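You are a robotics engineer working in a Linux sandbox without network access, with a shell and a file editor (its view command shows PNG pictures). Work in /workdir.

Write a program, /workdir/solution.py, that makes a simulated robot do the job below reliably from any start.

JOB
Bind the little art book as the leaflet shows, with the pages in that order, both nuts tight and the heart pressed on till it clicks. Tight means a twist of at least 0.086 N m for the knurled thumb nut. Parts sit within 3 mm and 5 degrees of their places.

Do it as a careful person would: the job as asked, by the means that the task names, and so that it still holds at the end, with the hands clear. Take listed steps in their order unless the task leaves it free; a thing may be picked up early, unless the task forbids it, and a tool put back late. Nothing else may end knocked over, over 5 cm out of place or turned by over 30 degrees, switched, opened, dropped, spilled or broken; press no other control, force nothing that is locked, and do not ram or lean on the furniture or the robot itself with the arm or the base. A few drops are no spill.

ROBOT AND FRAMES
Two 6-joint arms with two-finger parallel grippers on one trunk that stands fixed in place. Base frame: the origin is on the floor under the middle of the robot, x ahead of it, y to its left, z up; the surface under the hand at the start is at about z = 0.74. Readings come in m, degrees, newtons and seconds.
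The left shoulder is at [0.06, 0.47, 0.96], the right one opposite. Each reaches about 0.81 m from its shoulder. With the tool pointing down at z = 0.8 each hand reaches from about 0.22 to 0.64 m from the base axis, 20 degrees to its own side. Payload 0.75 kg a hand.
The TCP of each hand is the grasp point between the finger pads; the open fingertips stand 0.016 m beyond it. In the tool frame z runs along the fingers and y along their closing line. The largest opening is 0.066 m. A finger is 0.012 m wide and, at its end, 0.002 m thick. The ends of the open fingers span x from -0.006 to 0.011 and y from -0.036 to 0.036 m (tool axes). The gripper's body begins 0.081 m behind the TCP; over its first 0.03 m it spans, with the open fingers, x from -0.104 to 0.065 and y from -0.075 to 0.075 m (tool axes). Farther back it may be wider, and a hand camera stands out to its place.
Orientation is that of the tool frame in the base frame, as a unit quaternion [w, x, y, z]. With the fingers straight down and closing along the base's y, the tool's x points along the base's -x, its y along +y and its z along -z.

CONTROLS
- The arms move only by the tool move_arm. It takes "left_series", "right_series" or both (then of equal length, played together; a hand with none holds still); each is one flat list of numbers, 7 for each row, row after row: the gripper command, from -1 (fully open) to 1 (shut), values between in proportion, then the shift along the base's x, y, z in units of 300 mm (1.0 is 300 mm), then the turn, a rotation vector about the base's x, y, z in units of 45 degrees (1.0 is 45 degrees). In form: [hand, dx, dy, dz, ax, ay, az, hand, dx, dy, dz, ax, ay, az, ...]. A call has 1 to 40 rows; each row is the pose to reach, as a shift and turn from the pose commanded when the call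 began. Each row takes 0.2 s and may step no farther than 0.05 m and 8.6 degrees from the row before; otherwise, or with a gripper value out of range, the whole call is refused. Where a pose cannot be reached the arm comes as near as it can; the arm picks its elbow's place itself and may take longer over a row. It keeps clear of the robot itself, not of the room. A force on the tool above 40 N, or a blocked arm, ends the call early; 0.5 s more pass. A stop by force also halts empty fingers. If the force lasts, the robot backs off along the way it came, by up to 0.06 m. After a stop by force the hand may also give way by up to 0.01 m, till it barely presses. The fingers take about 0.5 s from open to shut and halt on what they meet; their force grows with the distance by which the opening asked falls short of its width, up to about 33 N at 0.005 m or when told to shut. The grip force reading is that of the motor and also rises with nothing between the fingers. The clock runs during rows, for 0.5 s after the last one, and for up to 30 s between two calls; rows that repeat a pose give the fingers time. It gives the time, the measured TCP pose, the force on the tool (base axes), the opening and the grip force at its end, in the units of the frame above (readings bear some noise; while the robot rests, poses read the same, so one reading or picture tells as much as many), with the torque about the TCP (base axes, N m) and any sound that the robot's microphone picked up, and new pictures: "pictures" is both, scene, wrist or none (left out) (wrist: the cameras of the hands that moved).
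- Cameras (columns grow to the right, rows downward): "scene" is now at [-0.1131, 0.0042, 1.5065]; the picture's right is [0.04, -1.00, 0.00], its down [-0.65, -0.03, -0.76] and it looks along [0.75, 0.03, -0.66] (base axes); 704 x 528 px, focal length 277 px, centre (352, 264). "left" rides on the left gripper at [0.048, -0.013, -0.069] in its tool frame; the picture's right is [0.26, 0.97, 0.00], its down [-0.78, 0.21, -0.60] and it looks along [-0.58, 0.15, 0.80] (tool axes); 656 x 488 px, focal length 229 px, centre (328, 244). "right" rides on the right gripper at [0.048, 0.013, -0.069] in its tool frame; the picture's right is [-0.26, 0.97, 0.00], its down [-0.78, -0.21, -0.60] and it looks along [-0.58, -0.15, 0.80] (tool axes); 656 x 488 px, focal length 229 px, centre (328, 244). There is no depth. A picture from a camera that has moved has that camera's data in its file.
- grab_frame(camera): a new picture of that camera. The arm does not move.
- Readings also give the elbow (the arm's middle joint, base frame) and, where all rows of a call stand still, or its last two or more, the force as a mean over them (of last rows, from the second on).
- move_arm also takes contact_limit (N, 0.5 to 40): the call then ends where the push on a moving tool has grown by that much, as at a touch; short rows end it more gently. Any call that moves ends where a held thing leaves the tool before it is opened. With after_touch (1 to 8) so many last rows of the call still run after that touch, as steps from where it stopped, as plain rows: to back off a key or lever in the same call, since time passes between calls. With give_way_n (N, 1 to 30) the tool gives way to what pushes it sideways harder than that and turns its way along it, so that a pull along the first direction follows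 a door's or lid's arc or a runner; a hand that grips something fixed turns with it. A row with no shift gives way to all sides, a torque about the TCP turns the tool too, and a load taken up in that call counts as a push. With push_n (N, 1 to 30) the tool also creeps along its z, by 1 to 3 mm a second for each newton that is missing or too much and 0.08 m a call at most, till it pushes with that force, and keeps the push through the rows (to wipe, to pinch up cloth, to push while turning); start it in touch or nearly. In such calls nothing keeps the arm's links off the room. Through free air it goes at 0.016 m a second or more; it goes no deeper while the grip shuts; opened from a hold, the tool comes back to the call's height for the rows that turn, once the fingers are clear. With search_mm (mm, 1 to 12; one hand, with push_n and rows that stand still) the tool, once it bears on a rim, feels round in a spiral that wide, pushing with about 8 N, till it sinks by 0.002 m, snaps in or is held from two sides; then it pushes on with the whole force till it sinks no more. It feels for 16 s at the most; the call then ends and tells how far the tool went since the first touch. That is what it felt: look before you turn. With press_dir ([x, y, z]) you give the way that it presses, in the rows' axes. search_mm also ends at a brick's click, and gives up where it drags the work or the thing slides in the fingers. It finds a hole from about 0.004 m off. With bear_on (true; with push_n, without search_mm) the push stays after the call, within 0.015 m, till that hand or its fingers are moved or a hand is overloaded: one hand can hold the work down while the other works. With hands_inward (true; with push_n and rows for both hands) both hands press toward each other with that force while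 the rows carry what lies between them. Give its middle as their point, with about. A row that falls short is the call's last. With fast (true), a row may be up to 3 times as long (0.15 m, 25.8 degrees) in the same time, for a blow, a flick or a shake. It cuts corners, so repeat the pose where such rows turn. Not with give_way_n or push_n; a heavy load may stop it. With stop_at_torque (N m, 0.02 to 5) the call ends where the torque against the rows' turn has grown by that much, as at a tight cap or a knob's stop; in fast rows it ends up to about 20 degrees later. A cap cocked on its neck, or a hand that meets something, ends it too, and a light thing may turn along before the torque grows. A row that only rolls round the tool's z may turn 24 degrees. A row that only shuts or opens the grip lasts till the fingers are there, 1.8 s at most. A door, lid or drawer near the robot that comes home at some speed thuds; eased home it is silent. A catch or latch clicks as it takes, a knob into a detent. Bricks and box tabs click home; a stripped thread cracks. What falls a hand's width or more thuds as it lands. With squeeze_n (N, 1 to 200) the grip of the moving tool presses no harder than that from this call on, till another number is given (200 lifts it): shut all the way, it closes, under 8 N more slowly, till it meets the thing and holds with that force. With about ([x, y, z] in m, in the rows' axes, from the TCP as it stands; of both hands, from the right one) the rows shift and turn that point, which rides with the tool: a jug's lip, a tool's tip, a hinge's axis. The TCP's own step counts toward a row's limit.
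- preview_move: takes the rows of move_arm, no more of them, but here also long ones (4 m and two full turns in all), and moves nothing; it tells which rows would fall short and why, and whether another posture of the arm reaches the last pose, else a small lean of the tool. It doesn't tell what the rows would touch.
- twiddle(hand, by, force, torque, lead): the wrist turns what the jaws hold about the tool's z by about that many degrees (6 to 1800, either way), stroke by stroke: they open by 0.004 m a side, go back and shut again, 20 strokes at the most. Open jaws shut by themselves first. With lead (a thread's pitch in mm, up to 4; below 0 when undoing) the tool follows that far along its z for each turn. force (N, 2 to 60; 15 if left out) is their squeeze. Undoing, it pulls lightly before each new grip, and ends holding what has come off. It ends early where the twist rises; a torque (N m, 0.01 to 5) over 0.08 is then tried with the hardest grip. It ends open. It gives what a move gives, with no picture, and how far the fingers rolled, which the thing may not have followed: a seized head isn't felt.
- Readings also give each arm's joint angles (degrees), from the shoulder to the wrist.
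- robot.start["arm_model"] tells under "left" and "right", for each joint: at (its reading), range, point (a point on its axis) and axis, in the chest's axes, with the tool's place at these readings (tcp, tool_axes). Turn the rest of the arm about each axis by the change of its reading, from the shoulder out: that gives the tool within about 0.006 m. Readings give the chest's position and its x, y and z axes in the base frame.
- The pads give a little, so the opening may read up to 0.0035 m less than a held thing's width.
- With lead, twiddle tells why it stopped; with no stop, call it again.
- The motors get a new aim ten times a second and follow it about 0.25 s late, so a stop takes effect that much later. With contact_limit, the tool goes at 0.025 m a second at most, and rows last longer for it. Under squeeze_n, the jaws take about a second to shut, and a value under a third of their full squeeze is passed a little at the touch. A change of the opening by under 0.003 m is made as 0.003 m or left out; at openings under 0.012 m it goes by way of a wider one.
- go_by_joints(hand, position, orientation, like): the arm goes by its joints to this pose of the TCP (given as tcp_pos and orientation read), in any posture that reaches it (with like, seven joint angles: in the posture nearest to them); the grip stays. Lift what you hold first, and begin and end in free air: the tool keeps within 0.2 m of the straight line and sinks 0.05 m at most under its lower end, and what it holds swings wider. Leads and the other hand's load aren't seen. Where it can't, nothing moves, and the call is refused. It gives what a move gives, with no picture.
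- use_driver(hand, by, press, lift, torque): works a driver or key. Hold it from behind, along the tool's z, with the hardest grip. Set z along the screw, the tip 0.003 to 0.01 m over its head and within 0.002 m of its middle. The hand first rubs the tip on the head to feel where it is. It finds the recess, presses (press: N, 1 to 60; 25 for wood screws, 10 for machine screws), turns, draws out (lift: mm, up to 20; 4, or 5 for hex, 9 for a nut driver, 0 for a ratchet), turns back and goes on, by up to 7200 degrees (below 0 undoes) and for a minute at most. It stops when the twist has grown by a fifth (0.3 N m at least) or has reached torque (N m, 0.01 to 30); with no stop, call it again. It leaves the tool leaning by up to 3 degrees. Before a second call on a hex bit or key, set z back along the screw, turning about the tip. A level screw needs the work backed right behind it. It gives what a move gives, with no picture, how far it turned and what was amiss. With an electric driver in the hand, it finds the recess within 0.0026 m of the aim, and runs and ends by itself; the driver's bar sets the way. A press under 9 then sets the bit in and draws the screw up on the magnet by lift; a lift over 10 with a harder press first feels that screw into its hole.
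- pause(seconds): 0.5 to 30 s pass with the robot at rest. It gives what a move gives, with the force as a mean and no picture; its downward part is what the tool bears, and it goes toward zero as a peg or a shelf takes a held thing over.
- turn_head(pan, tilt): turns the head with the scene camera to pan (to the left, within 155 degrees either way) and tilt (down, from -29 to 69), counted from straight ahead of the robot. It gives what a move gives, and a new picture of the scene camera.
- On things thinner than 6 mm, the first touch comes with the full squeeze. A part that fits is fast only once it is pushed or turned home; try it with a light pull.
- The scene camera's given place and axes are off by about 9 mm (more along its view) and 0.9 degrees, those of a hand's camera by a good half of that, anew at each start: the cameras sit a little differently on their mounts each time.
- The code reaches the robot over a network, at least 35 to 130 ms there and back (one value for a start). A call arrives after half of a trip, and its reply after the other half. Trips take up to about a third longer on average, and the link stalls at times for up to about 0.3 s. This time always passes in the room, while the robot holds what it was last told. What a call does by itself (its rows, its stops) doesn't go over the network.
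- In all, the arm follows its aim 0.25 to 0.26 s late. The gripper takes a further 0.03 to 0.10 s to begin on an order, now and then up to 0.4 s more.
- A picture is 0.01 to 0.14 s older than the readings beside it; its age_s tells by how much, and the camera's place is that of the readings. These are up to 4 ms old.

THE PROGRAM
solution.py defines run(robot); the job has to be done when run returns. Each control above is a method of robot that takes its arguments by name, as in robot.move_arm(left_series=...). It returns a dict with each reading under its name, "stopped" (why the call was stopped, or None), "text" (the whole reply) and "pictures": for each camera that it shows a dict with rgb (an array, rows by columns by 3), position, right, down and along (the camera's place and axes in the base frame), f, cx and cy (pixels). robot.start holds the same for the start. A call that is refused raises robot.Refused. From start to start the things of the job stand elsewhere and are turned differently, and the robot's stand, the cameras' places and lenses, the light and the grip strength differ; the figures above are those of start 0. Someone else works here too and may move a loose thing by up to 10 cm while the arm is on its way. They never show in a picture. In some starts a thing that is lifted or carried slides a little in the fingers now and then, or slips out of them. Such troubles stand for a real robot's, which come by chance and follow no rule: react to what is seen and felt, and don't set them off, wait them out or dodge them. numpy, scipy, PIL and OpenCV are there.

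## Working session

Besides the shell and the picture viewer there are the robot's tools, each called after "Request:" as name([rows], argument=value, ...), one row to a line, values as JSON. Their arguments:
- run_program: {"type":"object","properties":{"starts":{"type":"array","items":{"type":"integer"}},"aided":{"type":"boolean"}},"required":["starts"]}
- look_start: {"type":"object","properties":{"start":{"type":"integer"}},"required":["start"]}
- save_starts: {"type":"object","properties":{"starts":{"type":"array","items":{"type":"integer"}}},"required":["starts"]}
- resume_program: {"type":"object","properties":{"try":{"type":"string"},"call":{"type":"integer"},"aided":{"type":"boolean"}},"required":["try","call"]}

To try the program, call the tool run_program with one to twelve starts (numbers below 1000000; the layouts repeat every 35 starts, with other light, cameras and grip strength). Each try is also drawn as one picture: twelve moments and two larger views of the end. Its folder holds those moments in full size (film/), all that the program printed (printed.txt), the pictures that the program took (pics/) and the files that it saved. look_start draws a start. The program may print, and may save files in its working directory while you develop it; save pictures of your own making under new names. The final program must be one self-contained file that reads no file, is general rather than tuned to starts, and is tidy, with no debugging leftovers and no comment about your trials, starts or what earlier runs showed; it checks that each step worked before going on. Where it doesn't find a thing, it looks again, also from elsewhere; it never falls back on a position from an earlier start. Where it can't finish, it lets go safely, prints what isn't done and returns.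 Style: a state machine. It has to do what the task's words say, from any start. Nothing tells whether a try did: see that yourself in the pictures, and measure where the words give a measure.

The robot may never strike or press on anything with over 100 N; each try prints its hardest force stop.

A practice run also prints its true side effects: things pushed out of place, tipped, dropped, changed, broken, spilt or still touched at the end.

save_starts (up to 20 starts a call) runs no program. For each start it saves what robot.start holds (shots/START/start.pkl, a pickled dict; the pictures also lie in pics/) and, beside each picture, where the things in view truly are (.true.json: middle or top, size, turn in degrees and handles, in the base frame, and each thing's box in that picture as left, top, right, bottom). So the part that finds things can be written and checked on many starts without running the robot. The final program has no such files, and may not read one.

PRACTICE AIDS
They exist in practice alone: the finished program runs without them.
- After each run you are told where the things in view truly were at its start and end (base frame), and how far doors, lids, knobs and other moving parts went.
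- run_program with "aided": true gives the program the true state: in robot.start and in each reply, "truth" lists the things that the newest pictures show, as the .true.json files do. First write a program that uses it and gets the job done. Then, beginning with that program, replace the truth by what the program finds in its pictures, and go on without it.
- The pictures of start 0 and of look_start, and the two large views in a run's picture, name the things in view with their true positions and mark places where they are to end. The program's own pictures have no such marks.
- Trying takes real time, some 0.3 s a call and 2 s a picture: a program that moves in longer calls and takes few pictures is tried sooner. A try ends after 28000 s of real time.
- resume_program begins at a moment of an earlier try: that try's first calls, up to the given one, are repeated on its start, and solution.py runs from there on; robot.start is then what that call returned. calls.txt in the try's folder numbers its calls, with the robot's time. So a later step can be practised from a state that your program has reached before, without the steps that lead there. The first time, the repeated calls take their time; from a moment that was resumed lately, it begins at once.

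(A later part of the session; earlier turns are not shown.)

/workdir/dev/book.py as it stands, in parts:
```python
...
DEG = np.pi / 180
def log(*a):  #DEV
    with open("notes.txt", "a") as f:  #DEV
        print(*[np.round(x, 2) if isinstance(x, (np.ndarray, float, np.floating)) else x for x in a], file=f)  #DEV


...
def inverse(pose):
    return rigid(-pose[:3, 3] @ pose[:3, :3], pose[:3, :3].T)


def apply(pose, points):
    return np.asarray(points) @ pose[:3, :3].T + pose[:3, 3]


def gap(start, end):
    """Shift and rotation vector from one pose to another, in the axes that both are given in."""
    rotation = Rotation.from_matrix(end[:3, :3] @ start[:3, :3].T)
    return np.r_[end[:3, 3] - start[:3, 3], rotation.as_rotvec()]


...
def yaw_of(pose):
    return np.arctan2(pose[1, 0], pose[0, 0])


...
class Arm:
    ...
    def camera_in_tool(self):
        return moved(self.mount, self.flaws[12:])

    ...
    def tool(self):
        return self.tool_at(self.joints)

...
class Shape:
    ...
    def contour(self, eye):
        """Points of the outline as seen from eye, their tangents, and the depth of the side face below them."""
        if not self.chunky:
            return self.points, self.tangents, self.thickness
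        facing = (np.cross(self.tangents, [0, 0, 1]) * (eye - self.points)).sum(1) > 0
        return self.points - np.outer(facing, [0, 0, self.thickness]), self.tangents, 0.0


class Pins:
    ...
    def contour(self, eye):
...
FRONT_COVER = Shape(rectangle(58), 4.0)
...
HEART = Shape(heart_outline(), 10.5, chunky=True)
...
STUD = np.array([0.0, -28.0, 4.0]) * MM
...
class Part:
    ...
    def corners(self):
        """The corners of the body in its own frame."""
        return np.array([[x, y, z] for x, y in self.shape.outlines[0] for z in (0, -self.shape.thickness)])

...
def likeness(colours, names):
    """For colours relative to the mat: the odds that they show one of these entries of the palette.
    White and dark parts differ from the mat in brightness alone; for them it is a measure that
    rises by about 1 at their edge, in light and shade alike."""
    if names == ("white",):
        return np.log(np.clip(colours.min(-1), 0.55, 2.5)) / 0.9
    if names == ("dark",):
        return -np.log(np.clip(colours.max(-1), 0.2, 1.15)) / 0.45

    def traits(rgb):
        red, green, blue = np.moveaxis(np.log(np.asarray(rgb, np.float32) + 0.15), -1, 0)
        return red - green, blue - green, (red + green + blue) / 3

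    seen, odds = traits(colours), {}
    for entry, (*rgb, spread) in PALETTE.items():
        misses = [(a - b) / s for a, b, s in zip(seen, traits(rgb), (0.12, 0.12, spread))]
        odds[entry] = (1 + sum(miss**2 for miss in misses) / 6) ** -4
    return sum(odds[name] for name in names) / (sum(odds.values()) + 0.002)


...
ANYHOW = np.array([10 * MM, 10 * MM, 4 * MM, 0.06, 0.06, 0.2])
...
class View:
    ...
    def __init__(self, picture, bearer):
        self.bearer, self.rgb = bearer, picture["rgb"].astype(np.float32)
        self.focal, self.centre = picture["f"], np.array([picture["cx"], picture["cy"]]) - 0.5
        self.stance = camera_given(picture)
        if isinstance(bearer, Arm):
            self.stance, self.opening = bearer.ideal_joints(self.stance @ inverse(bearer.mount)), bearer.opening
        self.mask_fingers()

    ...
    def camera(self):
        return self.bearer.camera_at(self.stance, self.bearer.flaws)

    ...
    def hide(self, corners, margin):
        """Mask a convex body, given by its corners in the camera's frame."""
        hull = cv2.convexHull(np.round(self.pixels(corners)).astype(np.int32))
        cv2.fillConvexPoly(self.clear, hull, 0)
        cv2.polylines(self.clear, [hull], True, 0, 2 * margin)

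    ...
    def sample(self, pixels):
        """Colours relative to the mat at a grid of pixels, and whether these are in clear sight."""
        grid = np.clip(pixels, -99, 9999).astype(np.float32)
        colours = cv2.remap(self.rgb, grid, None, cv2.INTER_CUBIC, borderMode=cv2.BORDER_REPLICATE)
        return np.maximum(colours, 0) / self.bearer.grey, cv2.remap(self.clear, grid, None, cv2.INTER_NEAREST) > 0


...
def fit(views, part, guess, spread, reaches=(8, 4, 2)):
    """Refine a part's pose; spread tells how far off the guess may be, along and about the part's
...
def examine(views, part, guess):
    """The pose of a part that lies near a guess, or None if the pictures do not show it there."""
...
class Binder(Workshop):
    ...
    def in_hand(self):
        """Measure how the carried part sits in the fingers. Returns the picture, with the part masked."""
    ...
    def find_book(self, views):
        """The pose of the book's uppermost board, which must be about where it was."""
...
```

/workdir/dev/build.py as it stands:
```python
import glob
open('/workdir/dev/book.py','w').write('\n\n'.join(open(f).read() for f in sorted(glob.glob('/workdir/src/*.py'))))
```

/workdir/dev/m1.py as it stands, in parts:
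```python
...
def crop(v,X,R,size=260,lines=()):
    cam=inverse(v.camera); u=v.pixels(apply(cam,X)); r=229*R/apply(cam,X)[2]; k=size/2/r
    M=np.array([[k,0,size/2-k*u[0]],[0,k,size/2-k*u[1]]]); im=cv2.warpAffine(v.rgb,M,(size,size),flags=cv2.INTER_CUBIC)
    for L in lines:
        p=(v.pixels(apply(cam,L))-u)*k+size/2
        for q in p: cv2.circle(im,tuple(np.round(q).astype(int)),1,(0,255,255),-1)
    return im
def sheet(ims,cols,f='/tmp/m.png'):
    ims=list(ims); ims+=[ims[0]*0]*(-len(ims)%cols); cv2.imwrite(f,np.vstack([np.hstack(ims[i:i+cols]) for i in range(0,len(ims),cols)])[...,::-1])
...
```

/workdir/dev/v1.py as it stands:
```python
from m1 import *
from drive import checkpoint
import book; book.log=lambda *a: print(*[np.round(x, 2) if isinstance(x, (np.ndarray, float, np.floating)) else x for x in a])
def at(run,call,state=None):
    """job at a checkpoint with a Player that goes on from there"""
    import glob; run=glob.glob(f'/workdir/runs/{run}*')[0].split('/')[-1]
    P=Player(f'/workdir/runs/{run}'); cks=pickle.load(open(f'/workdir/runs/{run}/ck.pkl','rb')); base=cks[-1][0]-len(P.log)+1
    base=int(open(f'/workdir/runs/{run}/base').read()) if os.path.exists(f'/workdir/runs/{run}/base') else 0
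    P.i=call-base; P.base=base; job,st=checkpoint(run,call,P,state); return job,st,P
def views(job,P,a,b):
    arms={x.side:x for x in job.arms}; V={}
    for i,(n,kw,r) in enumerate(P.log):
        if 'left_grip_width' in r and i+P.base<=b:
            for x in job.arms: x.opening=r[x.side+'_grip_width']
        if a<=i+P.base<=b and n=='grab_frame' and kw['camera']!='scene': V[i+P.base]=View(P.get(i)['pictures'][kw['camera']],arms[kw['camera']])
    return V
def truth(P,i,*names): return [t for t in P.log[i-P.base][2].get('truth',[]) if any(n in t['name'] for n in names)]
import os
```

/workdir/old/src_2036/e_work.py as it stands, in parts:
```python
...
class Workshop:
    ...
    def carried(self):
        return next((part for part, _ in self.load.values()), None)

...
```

View /tmp/m.png

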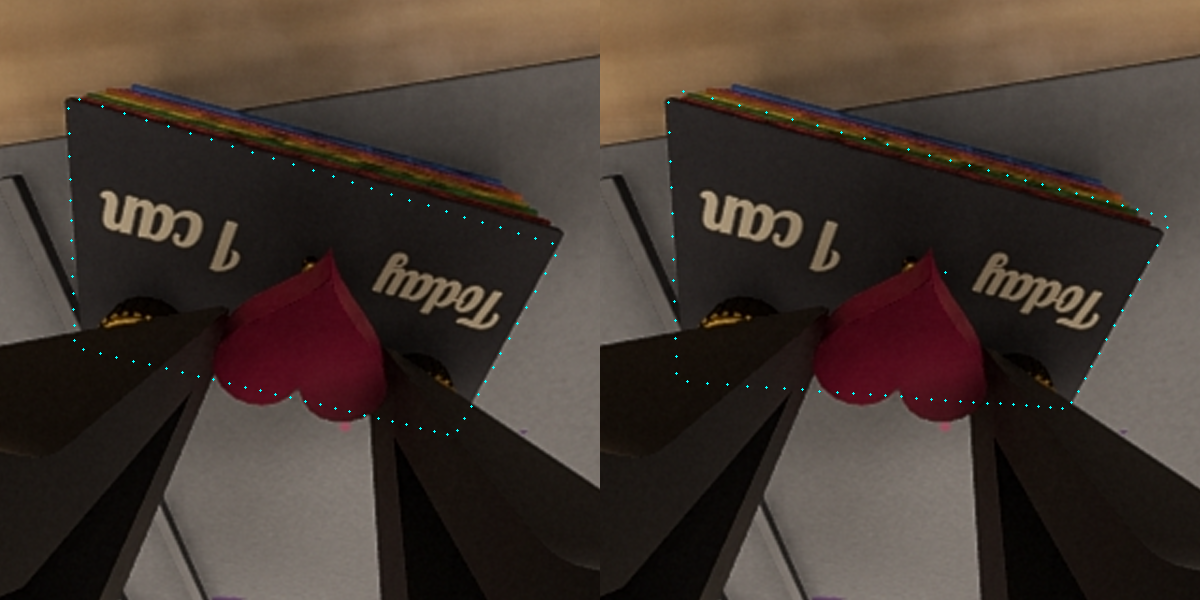

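```bash
cd /workdir; python3 - <<'E'
import re
p='src/c_vision.py'; s=open(p).read()
s=s.replace('''        return -np.log(np.clip(colours.max(-1), 0.2, 1.15)) / 0.45
''','''        tint = np.ptp(colours, axis=-1) / (colours.max(-1) + 0.15)
        return -np.log(np.clip(colours.max(-1), 0.35, 1.15)) / 0.45 - 5 * np.clip(tint - 0.12, 0, 0.25)
''')
s=s.replace('''self.bearer, self.rgb = bearer, picture["rgb"].astype(np.float32)''','''self.bearer, self.rgb = bearer, np.ascontiguousarray(picture["rgb"], np.uint8)''')
s=s.replace('''        return np.maximum(colours, 0) / self.bearer.grey, cv2''','''        return colours / self.bearer.grey, cv2''')
open(p,'w').write(s)
E
python3 dev/build.py; cd dev; cat > a_.py <<'E'
from v1 import *
import book
job,st,P=at('035',1593); V=views(job,P,1500,1604); v=V[1595]
ims=[]
v=job.in_hand() if 0 else v
v.hide(apply(inverse(job.arms[0].camera_in_tool())@job.held,job.heart.corners()),3)
g=job.front.pose; p=job.find_book([v]); print(p[:3,3]*1000,apply(p,FRONT_COVER.middle)*1000,yaw_of(p)/DEG)
ims.append(crop(v,job.front.middle,.075,400,[apply(p,FRONT_COVER.points),apply(p,STUD)[None]]))
ims.append(crop(v,apply(p,STUD),.012,400,[apply(p,STUD)[None]]))
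for c in (813,1146,1215,1522):
    job,st,P=at('035',c); V=views(job,P,c,c+9); vs=list(V.values())[:2]
    if c==1146: continue
    p=job.find_book(vs); print(apply(p,FRONT_COVER.middle)*1000,yaw_of(p)/DEG,truth(P,list(V)[0],'front')[0]['centre'])
    for v in vs:
        ims.append(crop(v,apply(p,FRONT_COVER.middle),.075,400,[apply(p,FRONT_COVER.points)])) if v is vs[0] else 0
        ims.append(crop(v,apply(p,STUD),.012,400,[apply(p,STUD)[None]]))
sheet(ims,4)
E
python3 a_.py
```

```text
  book 40 0.85 [-2.85  3.74 -1.3 ] [-2.78  3.69  1.75]
[336.19  26.25 800.2 ] [317.55  33.45 801.03] -110.95644264516098
  book 119 0.9 [-2.04  5.4  -1.74] [0.01 1.38 1.67]
[339.49  42.56 800.24] -94.37245274476551 [0.339, 0.04, 0.801]
  book 127 0.84 [-1.72 -1.2  -2.22] [-0.46  1.93  0.09]
[324.76  34.46 799.92] -100.32612424482697 [0.324, 0.032, 0.801]
  book 122 0.86 [ 1.46 -1.77 -2.08] [-0.05  1.86 -2.49]
[322.25  30.25 800.01] -112.79678049575766 [0.322, 0.028, 0.801]
```

View /tmp/m.png

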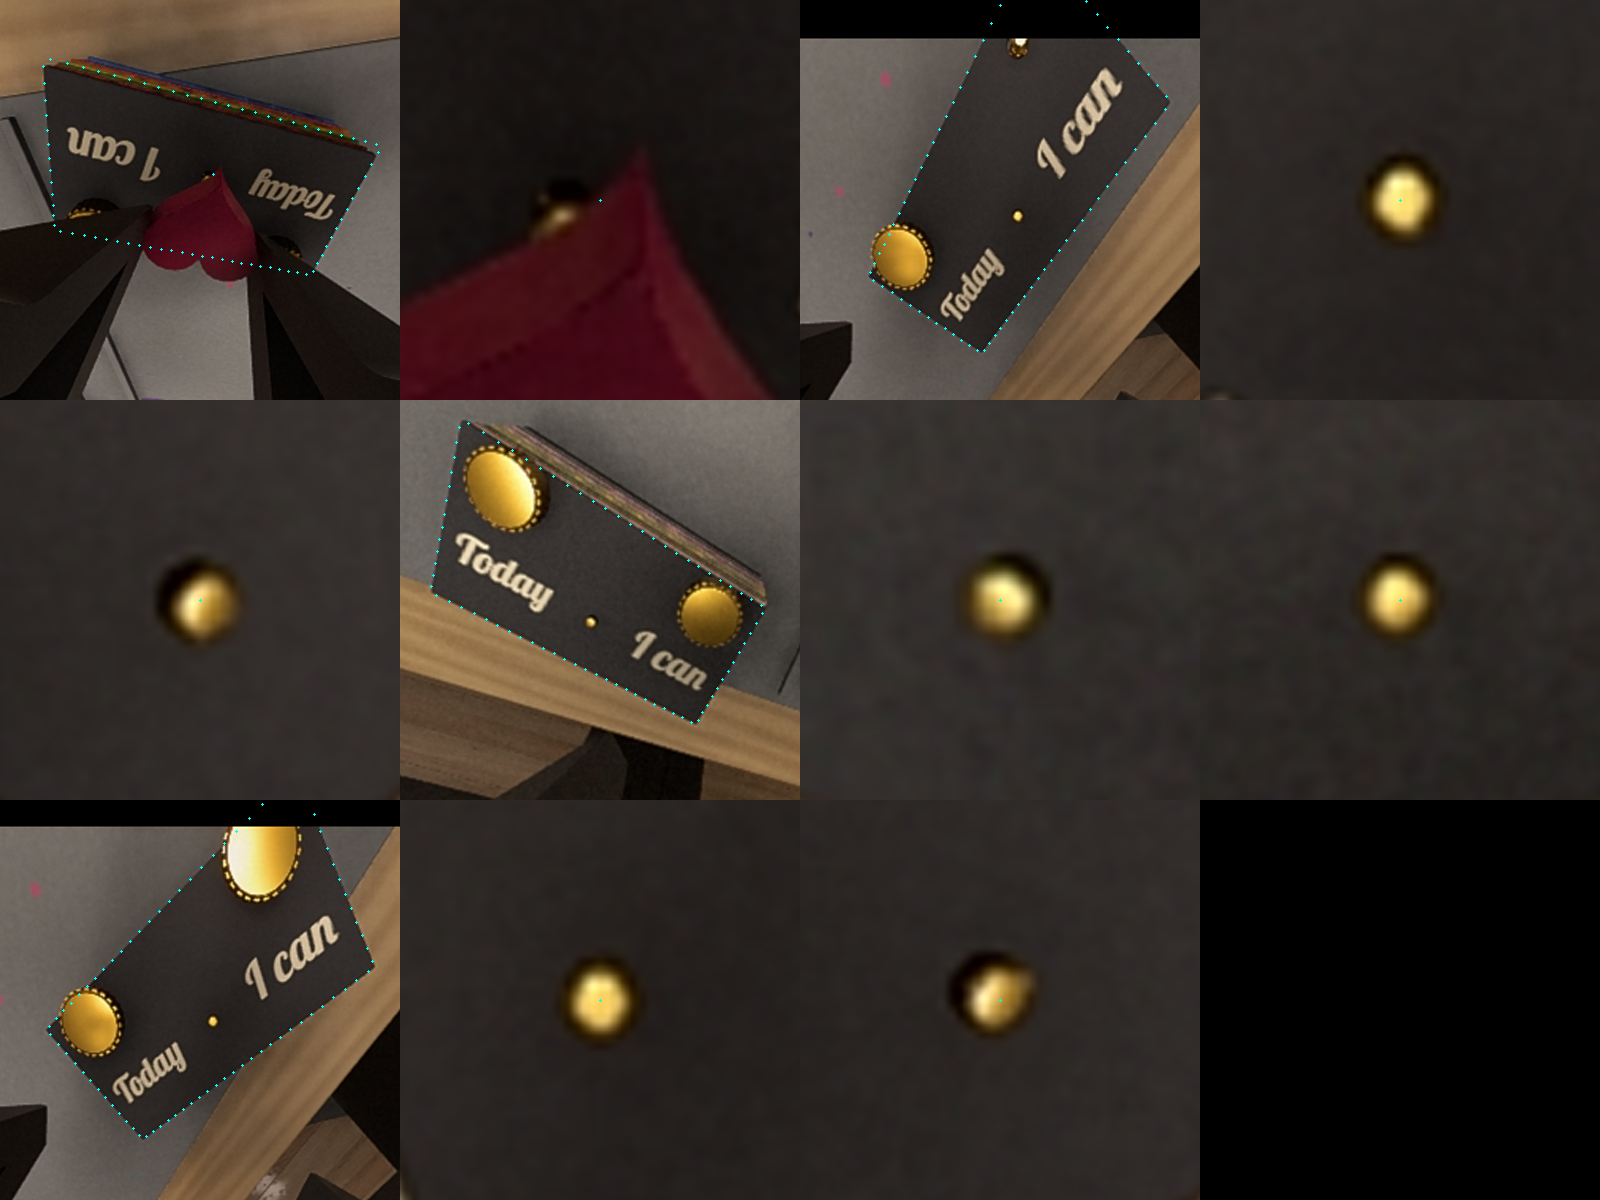

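```bash
cd /workdir; python3 - <<'E'
p='src/c_vision.py'; s=open(p).read()
s=s.replace('''        tint = np.ptp(colours, axis=-1) / (colours.max(-1) + 0.15)
        return -np.log(np.clip(colours.max(-1), 0.35, 1.15)) / 0.45 - 5 * np.clip(tint - 0.12, 0, 0.25)
''','''        greyness = np.clip(1.6 - 5 * np.ptp(colours, axis=-1) / (colours.max(-1) + 0.15), 0, 1)
        return greyness * np.log(1.15 / np.clip(colours.max(-1), 0.3, 1.15)) / 0.45 - 0.3
''')
open(p,'w').write(s)
E
python3 dev/build.py; cd dev; cat > a_.py <<'E'
from v1 import *
import book
ims=[]
for c in (1593,788,1191):
    job,st,P=at('035',c); V=views(job,P,c,c+9); k=list(V)[0 if c>1500 else 1]; v=V[k]; arm=job.arm
    v.hide(apply(inverse(arm.camera_in_tool())@job.held,job.carried.corners()),3)
    for sp in (ANYHOW*[1,1,.5,1,1,1], ANYHOW*[1,1,.2,.3,.1,1]):
        p,n,sh=fit([v],job.front,job.front.pose,sp,(12,6,4,2,2)); print(c,n,sh,apply(p,FRONT_COVER.middle)*1000,yaw_of(p)/DEG,gap(job.front.pose,p)[3:]/DEG,[ (t['centre'],t['yaw']) for t in truth(P,k,'front')])
        ims.append(crop(v,apply(p,FRONT_COVER.middle),.075,400,[apply(p,FRONT_COVER.points),apply(p,STUD-[0,0,.002])[None]]))
for c in (813,1215,1522):
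    job,st,P=at('035',c); V=views(job,P,c,c+9); vs=list(V.values())[:2]
    p=job.find_book(vs); print(apply(p,FRONT_COVER.middle)*1000,yaw_of(p)/DEG,truth(P,list(V)[0],'front')[0]['centre'])
sheet(ims,3)
E
python3 a_.py
```

```text
1593 45 0.9782608695652174 [319.5   31.18 800.36] -111.085901595868 [0.14 2.48 1.69] [([0.319, 0.029, 0.801], -111.0)]
1593 41 0.8913043478260869 [319.33  30.85 800.34] -111.10863907329478 [0.69 1.7  1.68] [([0.319, 0.029, 0.801], -111.0)]
788 45 1.0 [341.46  37.95 803.11] -96.0694010125211 [ 2.05 -2.11  0.08] [([0.34, 0.036, 0.803], -96.0)]
788 41 0.9318181818181818 [341.52  38.71 802.71] -95.37113342109753 [ 0.95 -1.31  0.8 ] [([0.34, 0.036, 0.803], -96.0)]
1191 53 0.9298245614035088 [326.16  37.92 800.27] -100.40186017677128 [-0.37  2.1  -1.59] [([0.325, 0.036, 0.801], -100.0)]
1191 52 0.9122807017543859 [326.1   37.81 800.21] -100.51159316762599 [-0.11  1.91 -1.69] [([0.325, 0.036, 0.801], -100.0)]
  book 120 0.91 [-2.08  5.36 -1.56] [0.05 0.92 1.66]
[339.45  42.53 800.26] -94.38611055818244 [0.339, 0.04, 0.801]
  book 130 0.86 [-1.72 -1.21 -2.17] [-0.41  1.54  0.08]
[324.74  34.44 799.84] -100.33695536133425 [0.324, 0.032, 0.801]
  book 121 0.85 [ 1.46 -1.74 -2.06] [-0.11  1.66 -2.46]
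[322.25  30.27 799.97] -112.7661083424973 [0.322, 0.028, 0.801]
```

View /tmp/m.png

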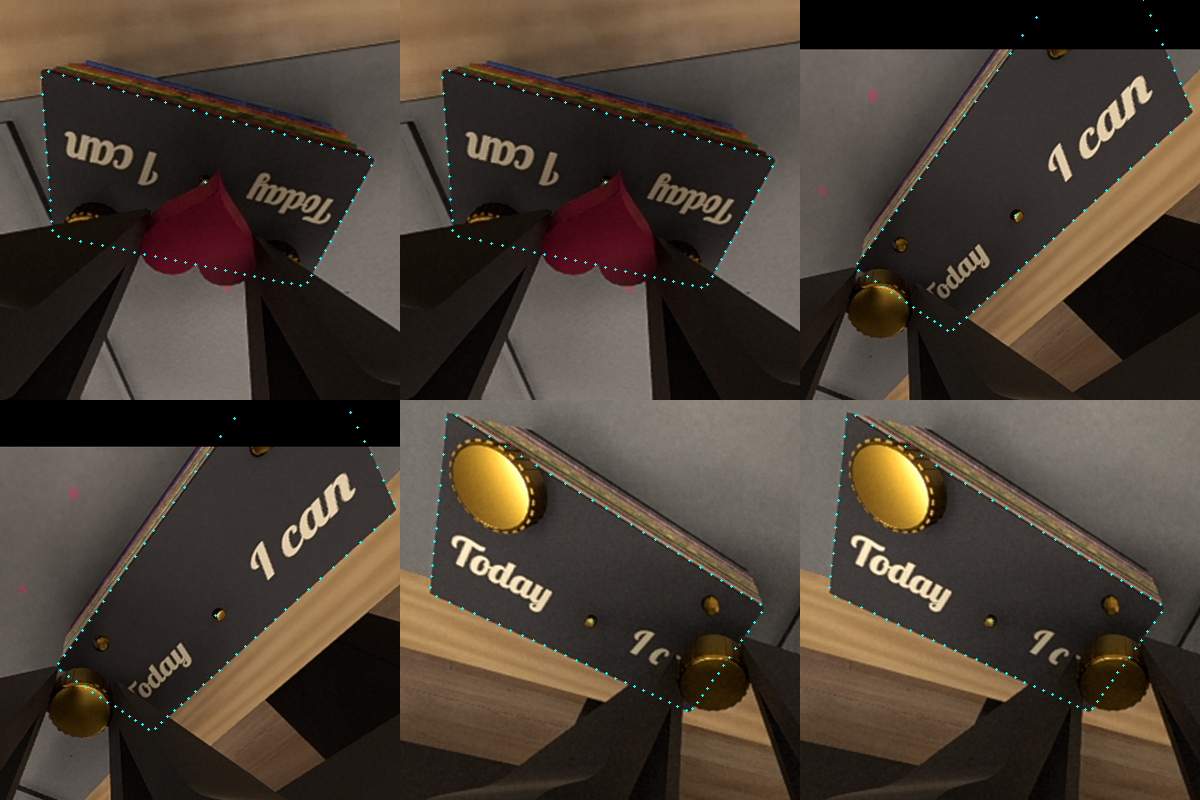

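```bash
cd /workdir/dev; cat > a_.py <<'E'
from v1 import *
import book
ims=[]
def ov(v,p):
    pts,_,_=HEART.contour(inverse(inverse(v.camera)@p)[:3,3]); ims.append(crop(v,apply(p,HEART.middle-[0,0,.004]),.024,400,[apply(p,pts)]))
for c in (1548,1577):
    job,st,P=at('035',c,'LOOK'); V=views(job,P,c,c+5); vs=list(V.values())[:2]
    p=examine(vs,job.heart,job.heart.pose)
    for v in vs: ov(v,p)
for c in (1564,1593):
    job,st,P=at('035',c); V=views(job,P,c,c+4); v=list(V.values())[0]; tool=v.camera@inverse(job.arm.camera_in_tool())
    for sp in ([.003,.003,.003,.06,.1,.06],[.003,.003,.001,.01,.01,.06]):
        p,n,sh=fit([v],job.heart,tool@job.held,np.array(sp),(20,12,6,3,2)); print(n,sh,gap(tool@job.held,p)*[1000,1000,1000,57,57,57]); ov(v,p)
sheet(ims,4)
E
python3 a_.py
```

```text
   examine heart 2 38 0.61 2.23 [565.46  94.25 756.86] [ -0.45  -8.06 -17.99]
   examine heart 2 42 0.68 2.92 [351.68 119.67 756.02] [  3.05   1.41 -43.59]
11 0.6111111111111112 [ 0.13 -0.42 -0.83  2.18  3.55 -1.17]
10 0.5263157894736842 [ 0.01 -0.37 -0.39  0.05  0.46 -1.62]
19 0.8260869565217391 [ 0.68 -0.03 -0.82  0.6   3.53  0.09]
18 0.782608695652174 [ 0.13  0.07 -0.5   0.    0.22  0.07]
```

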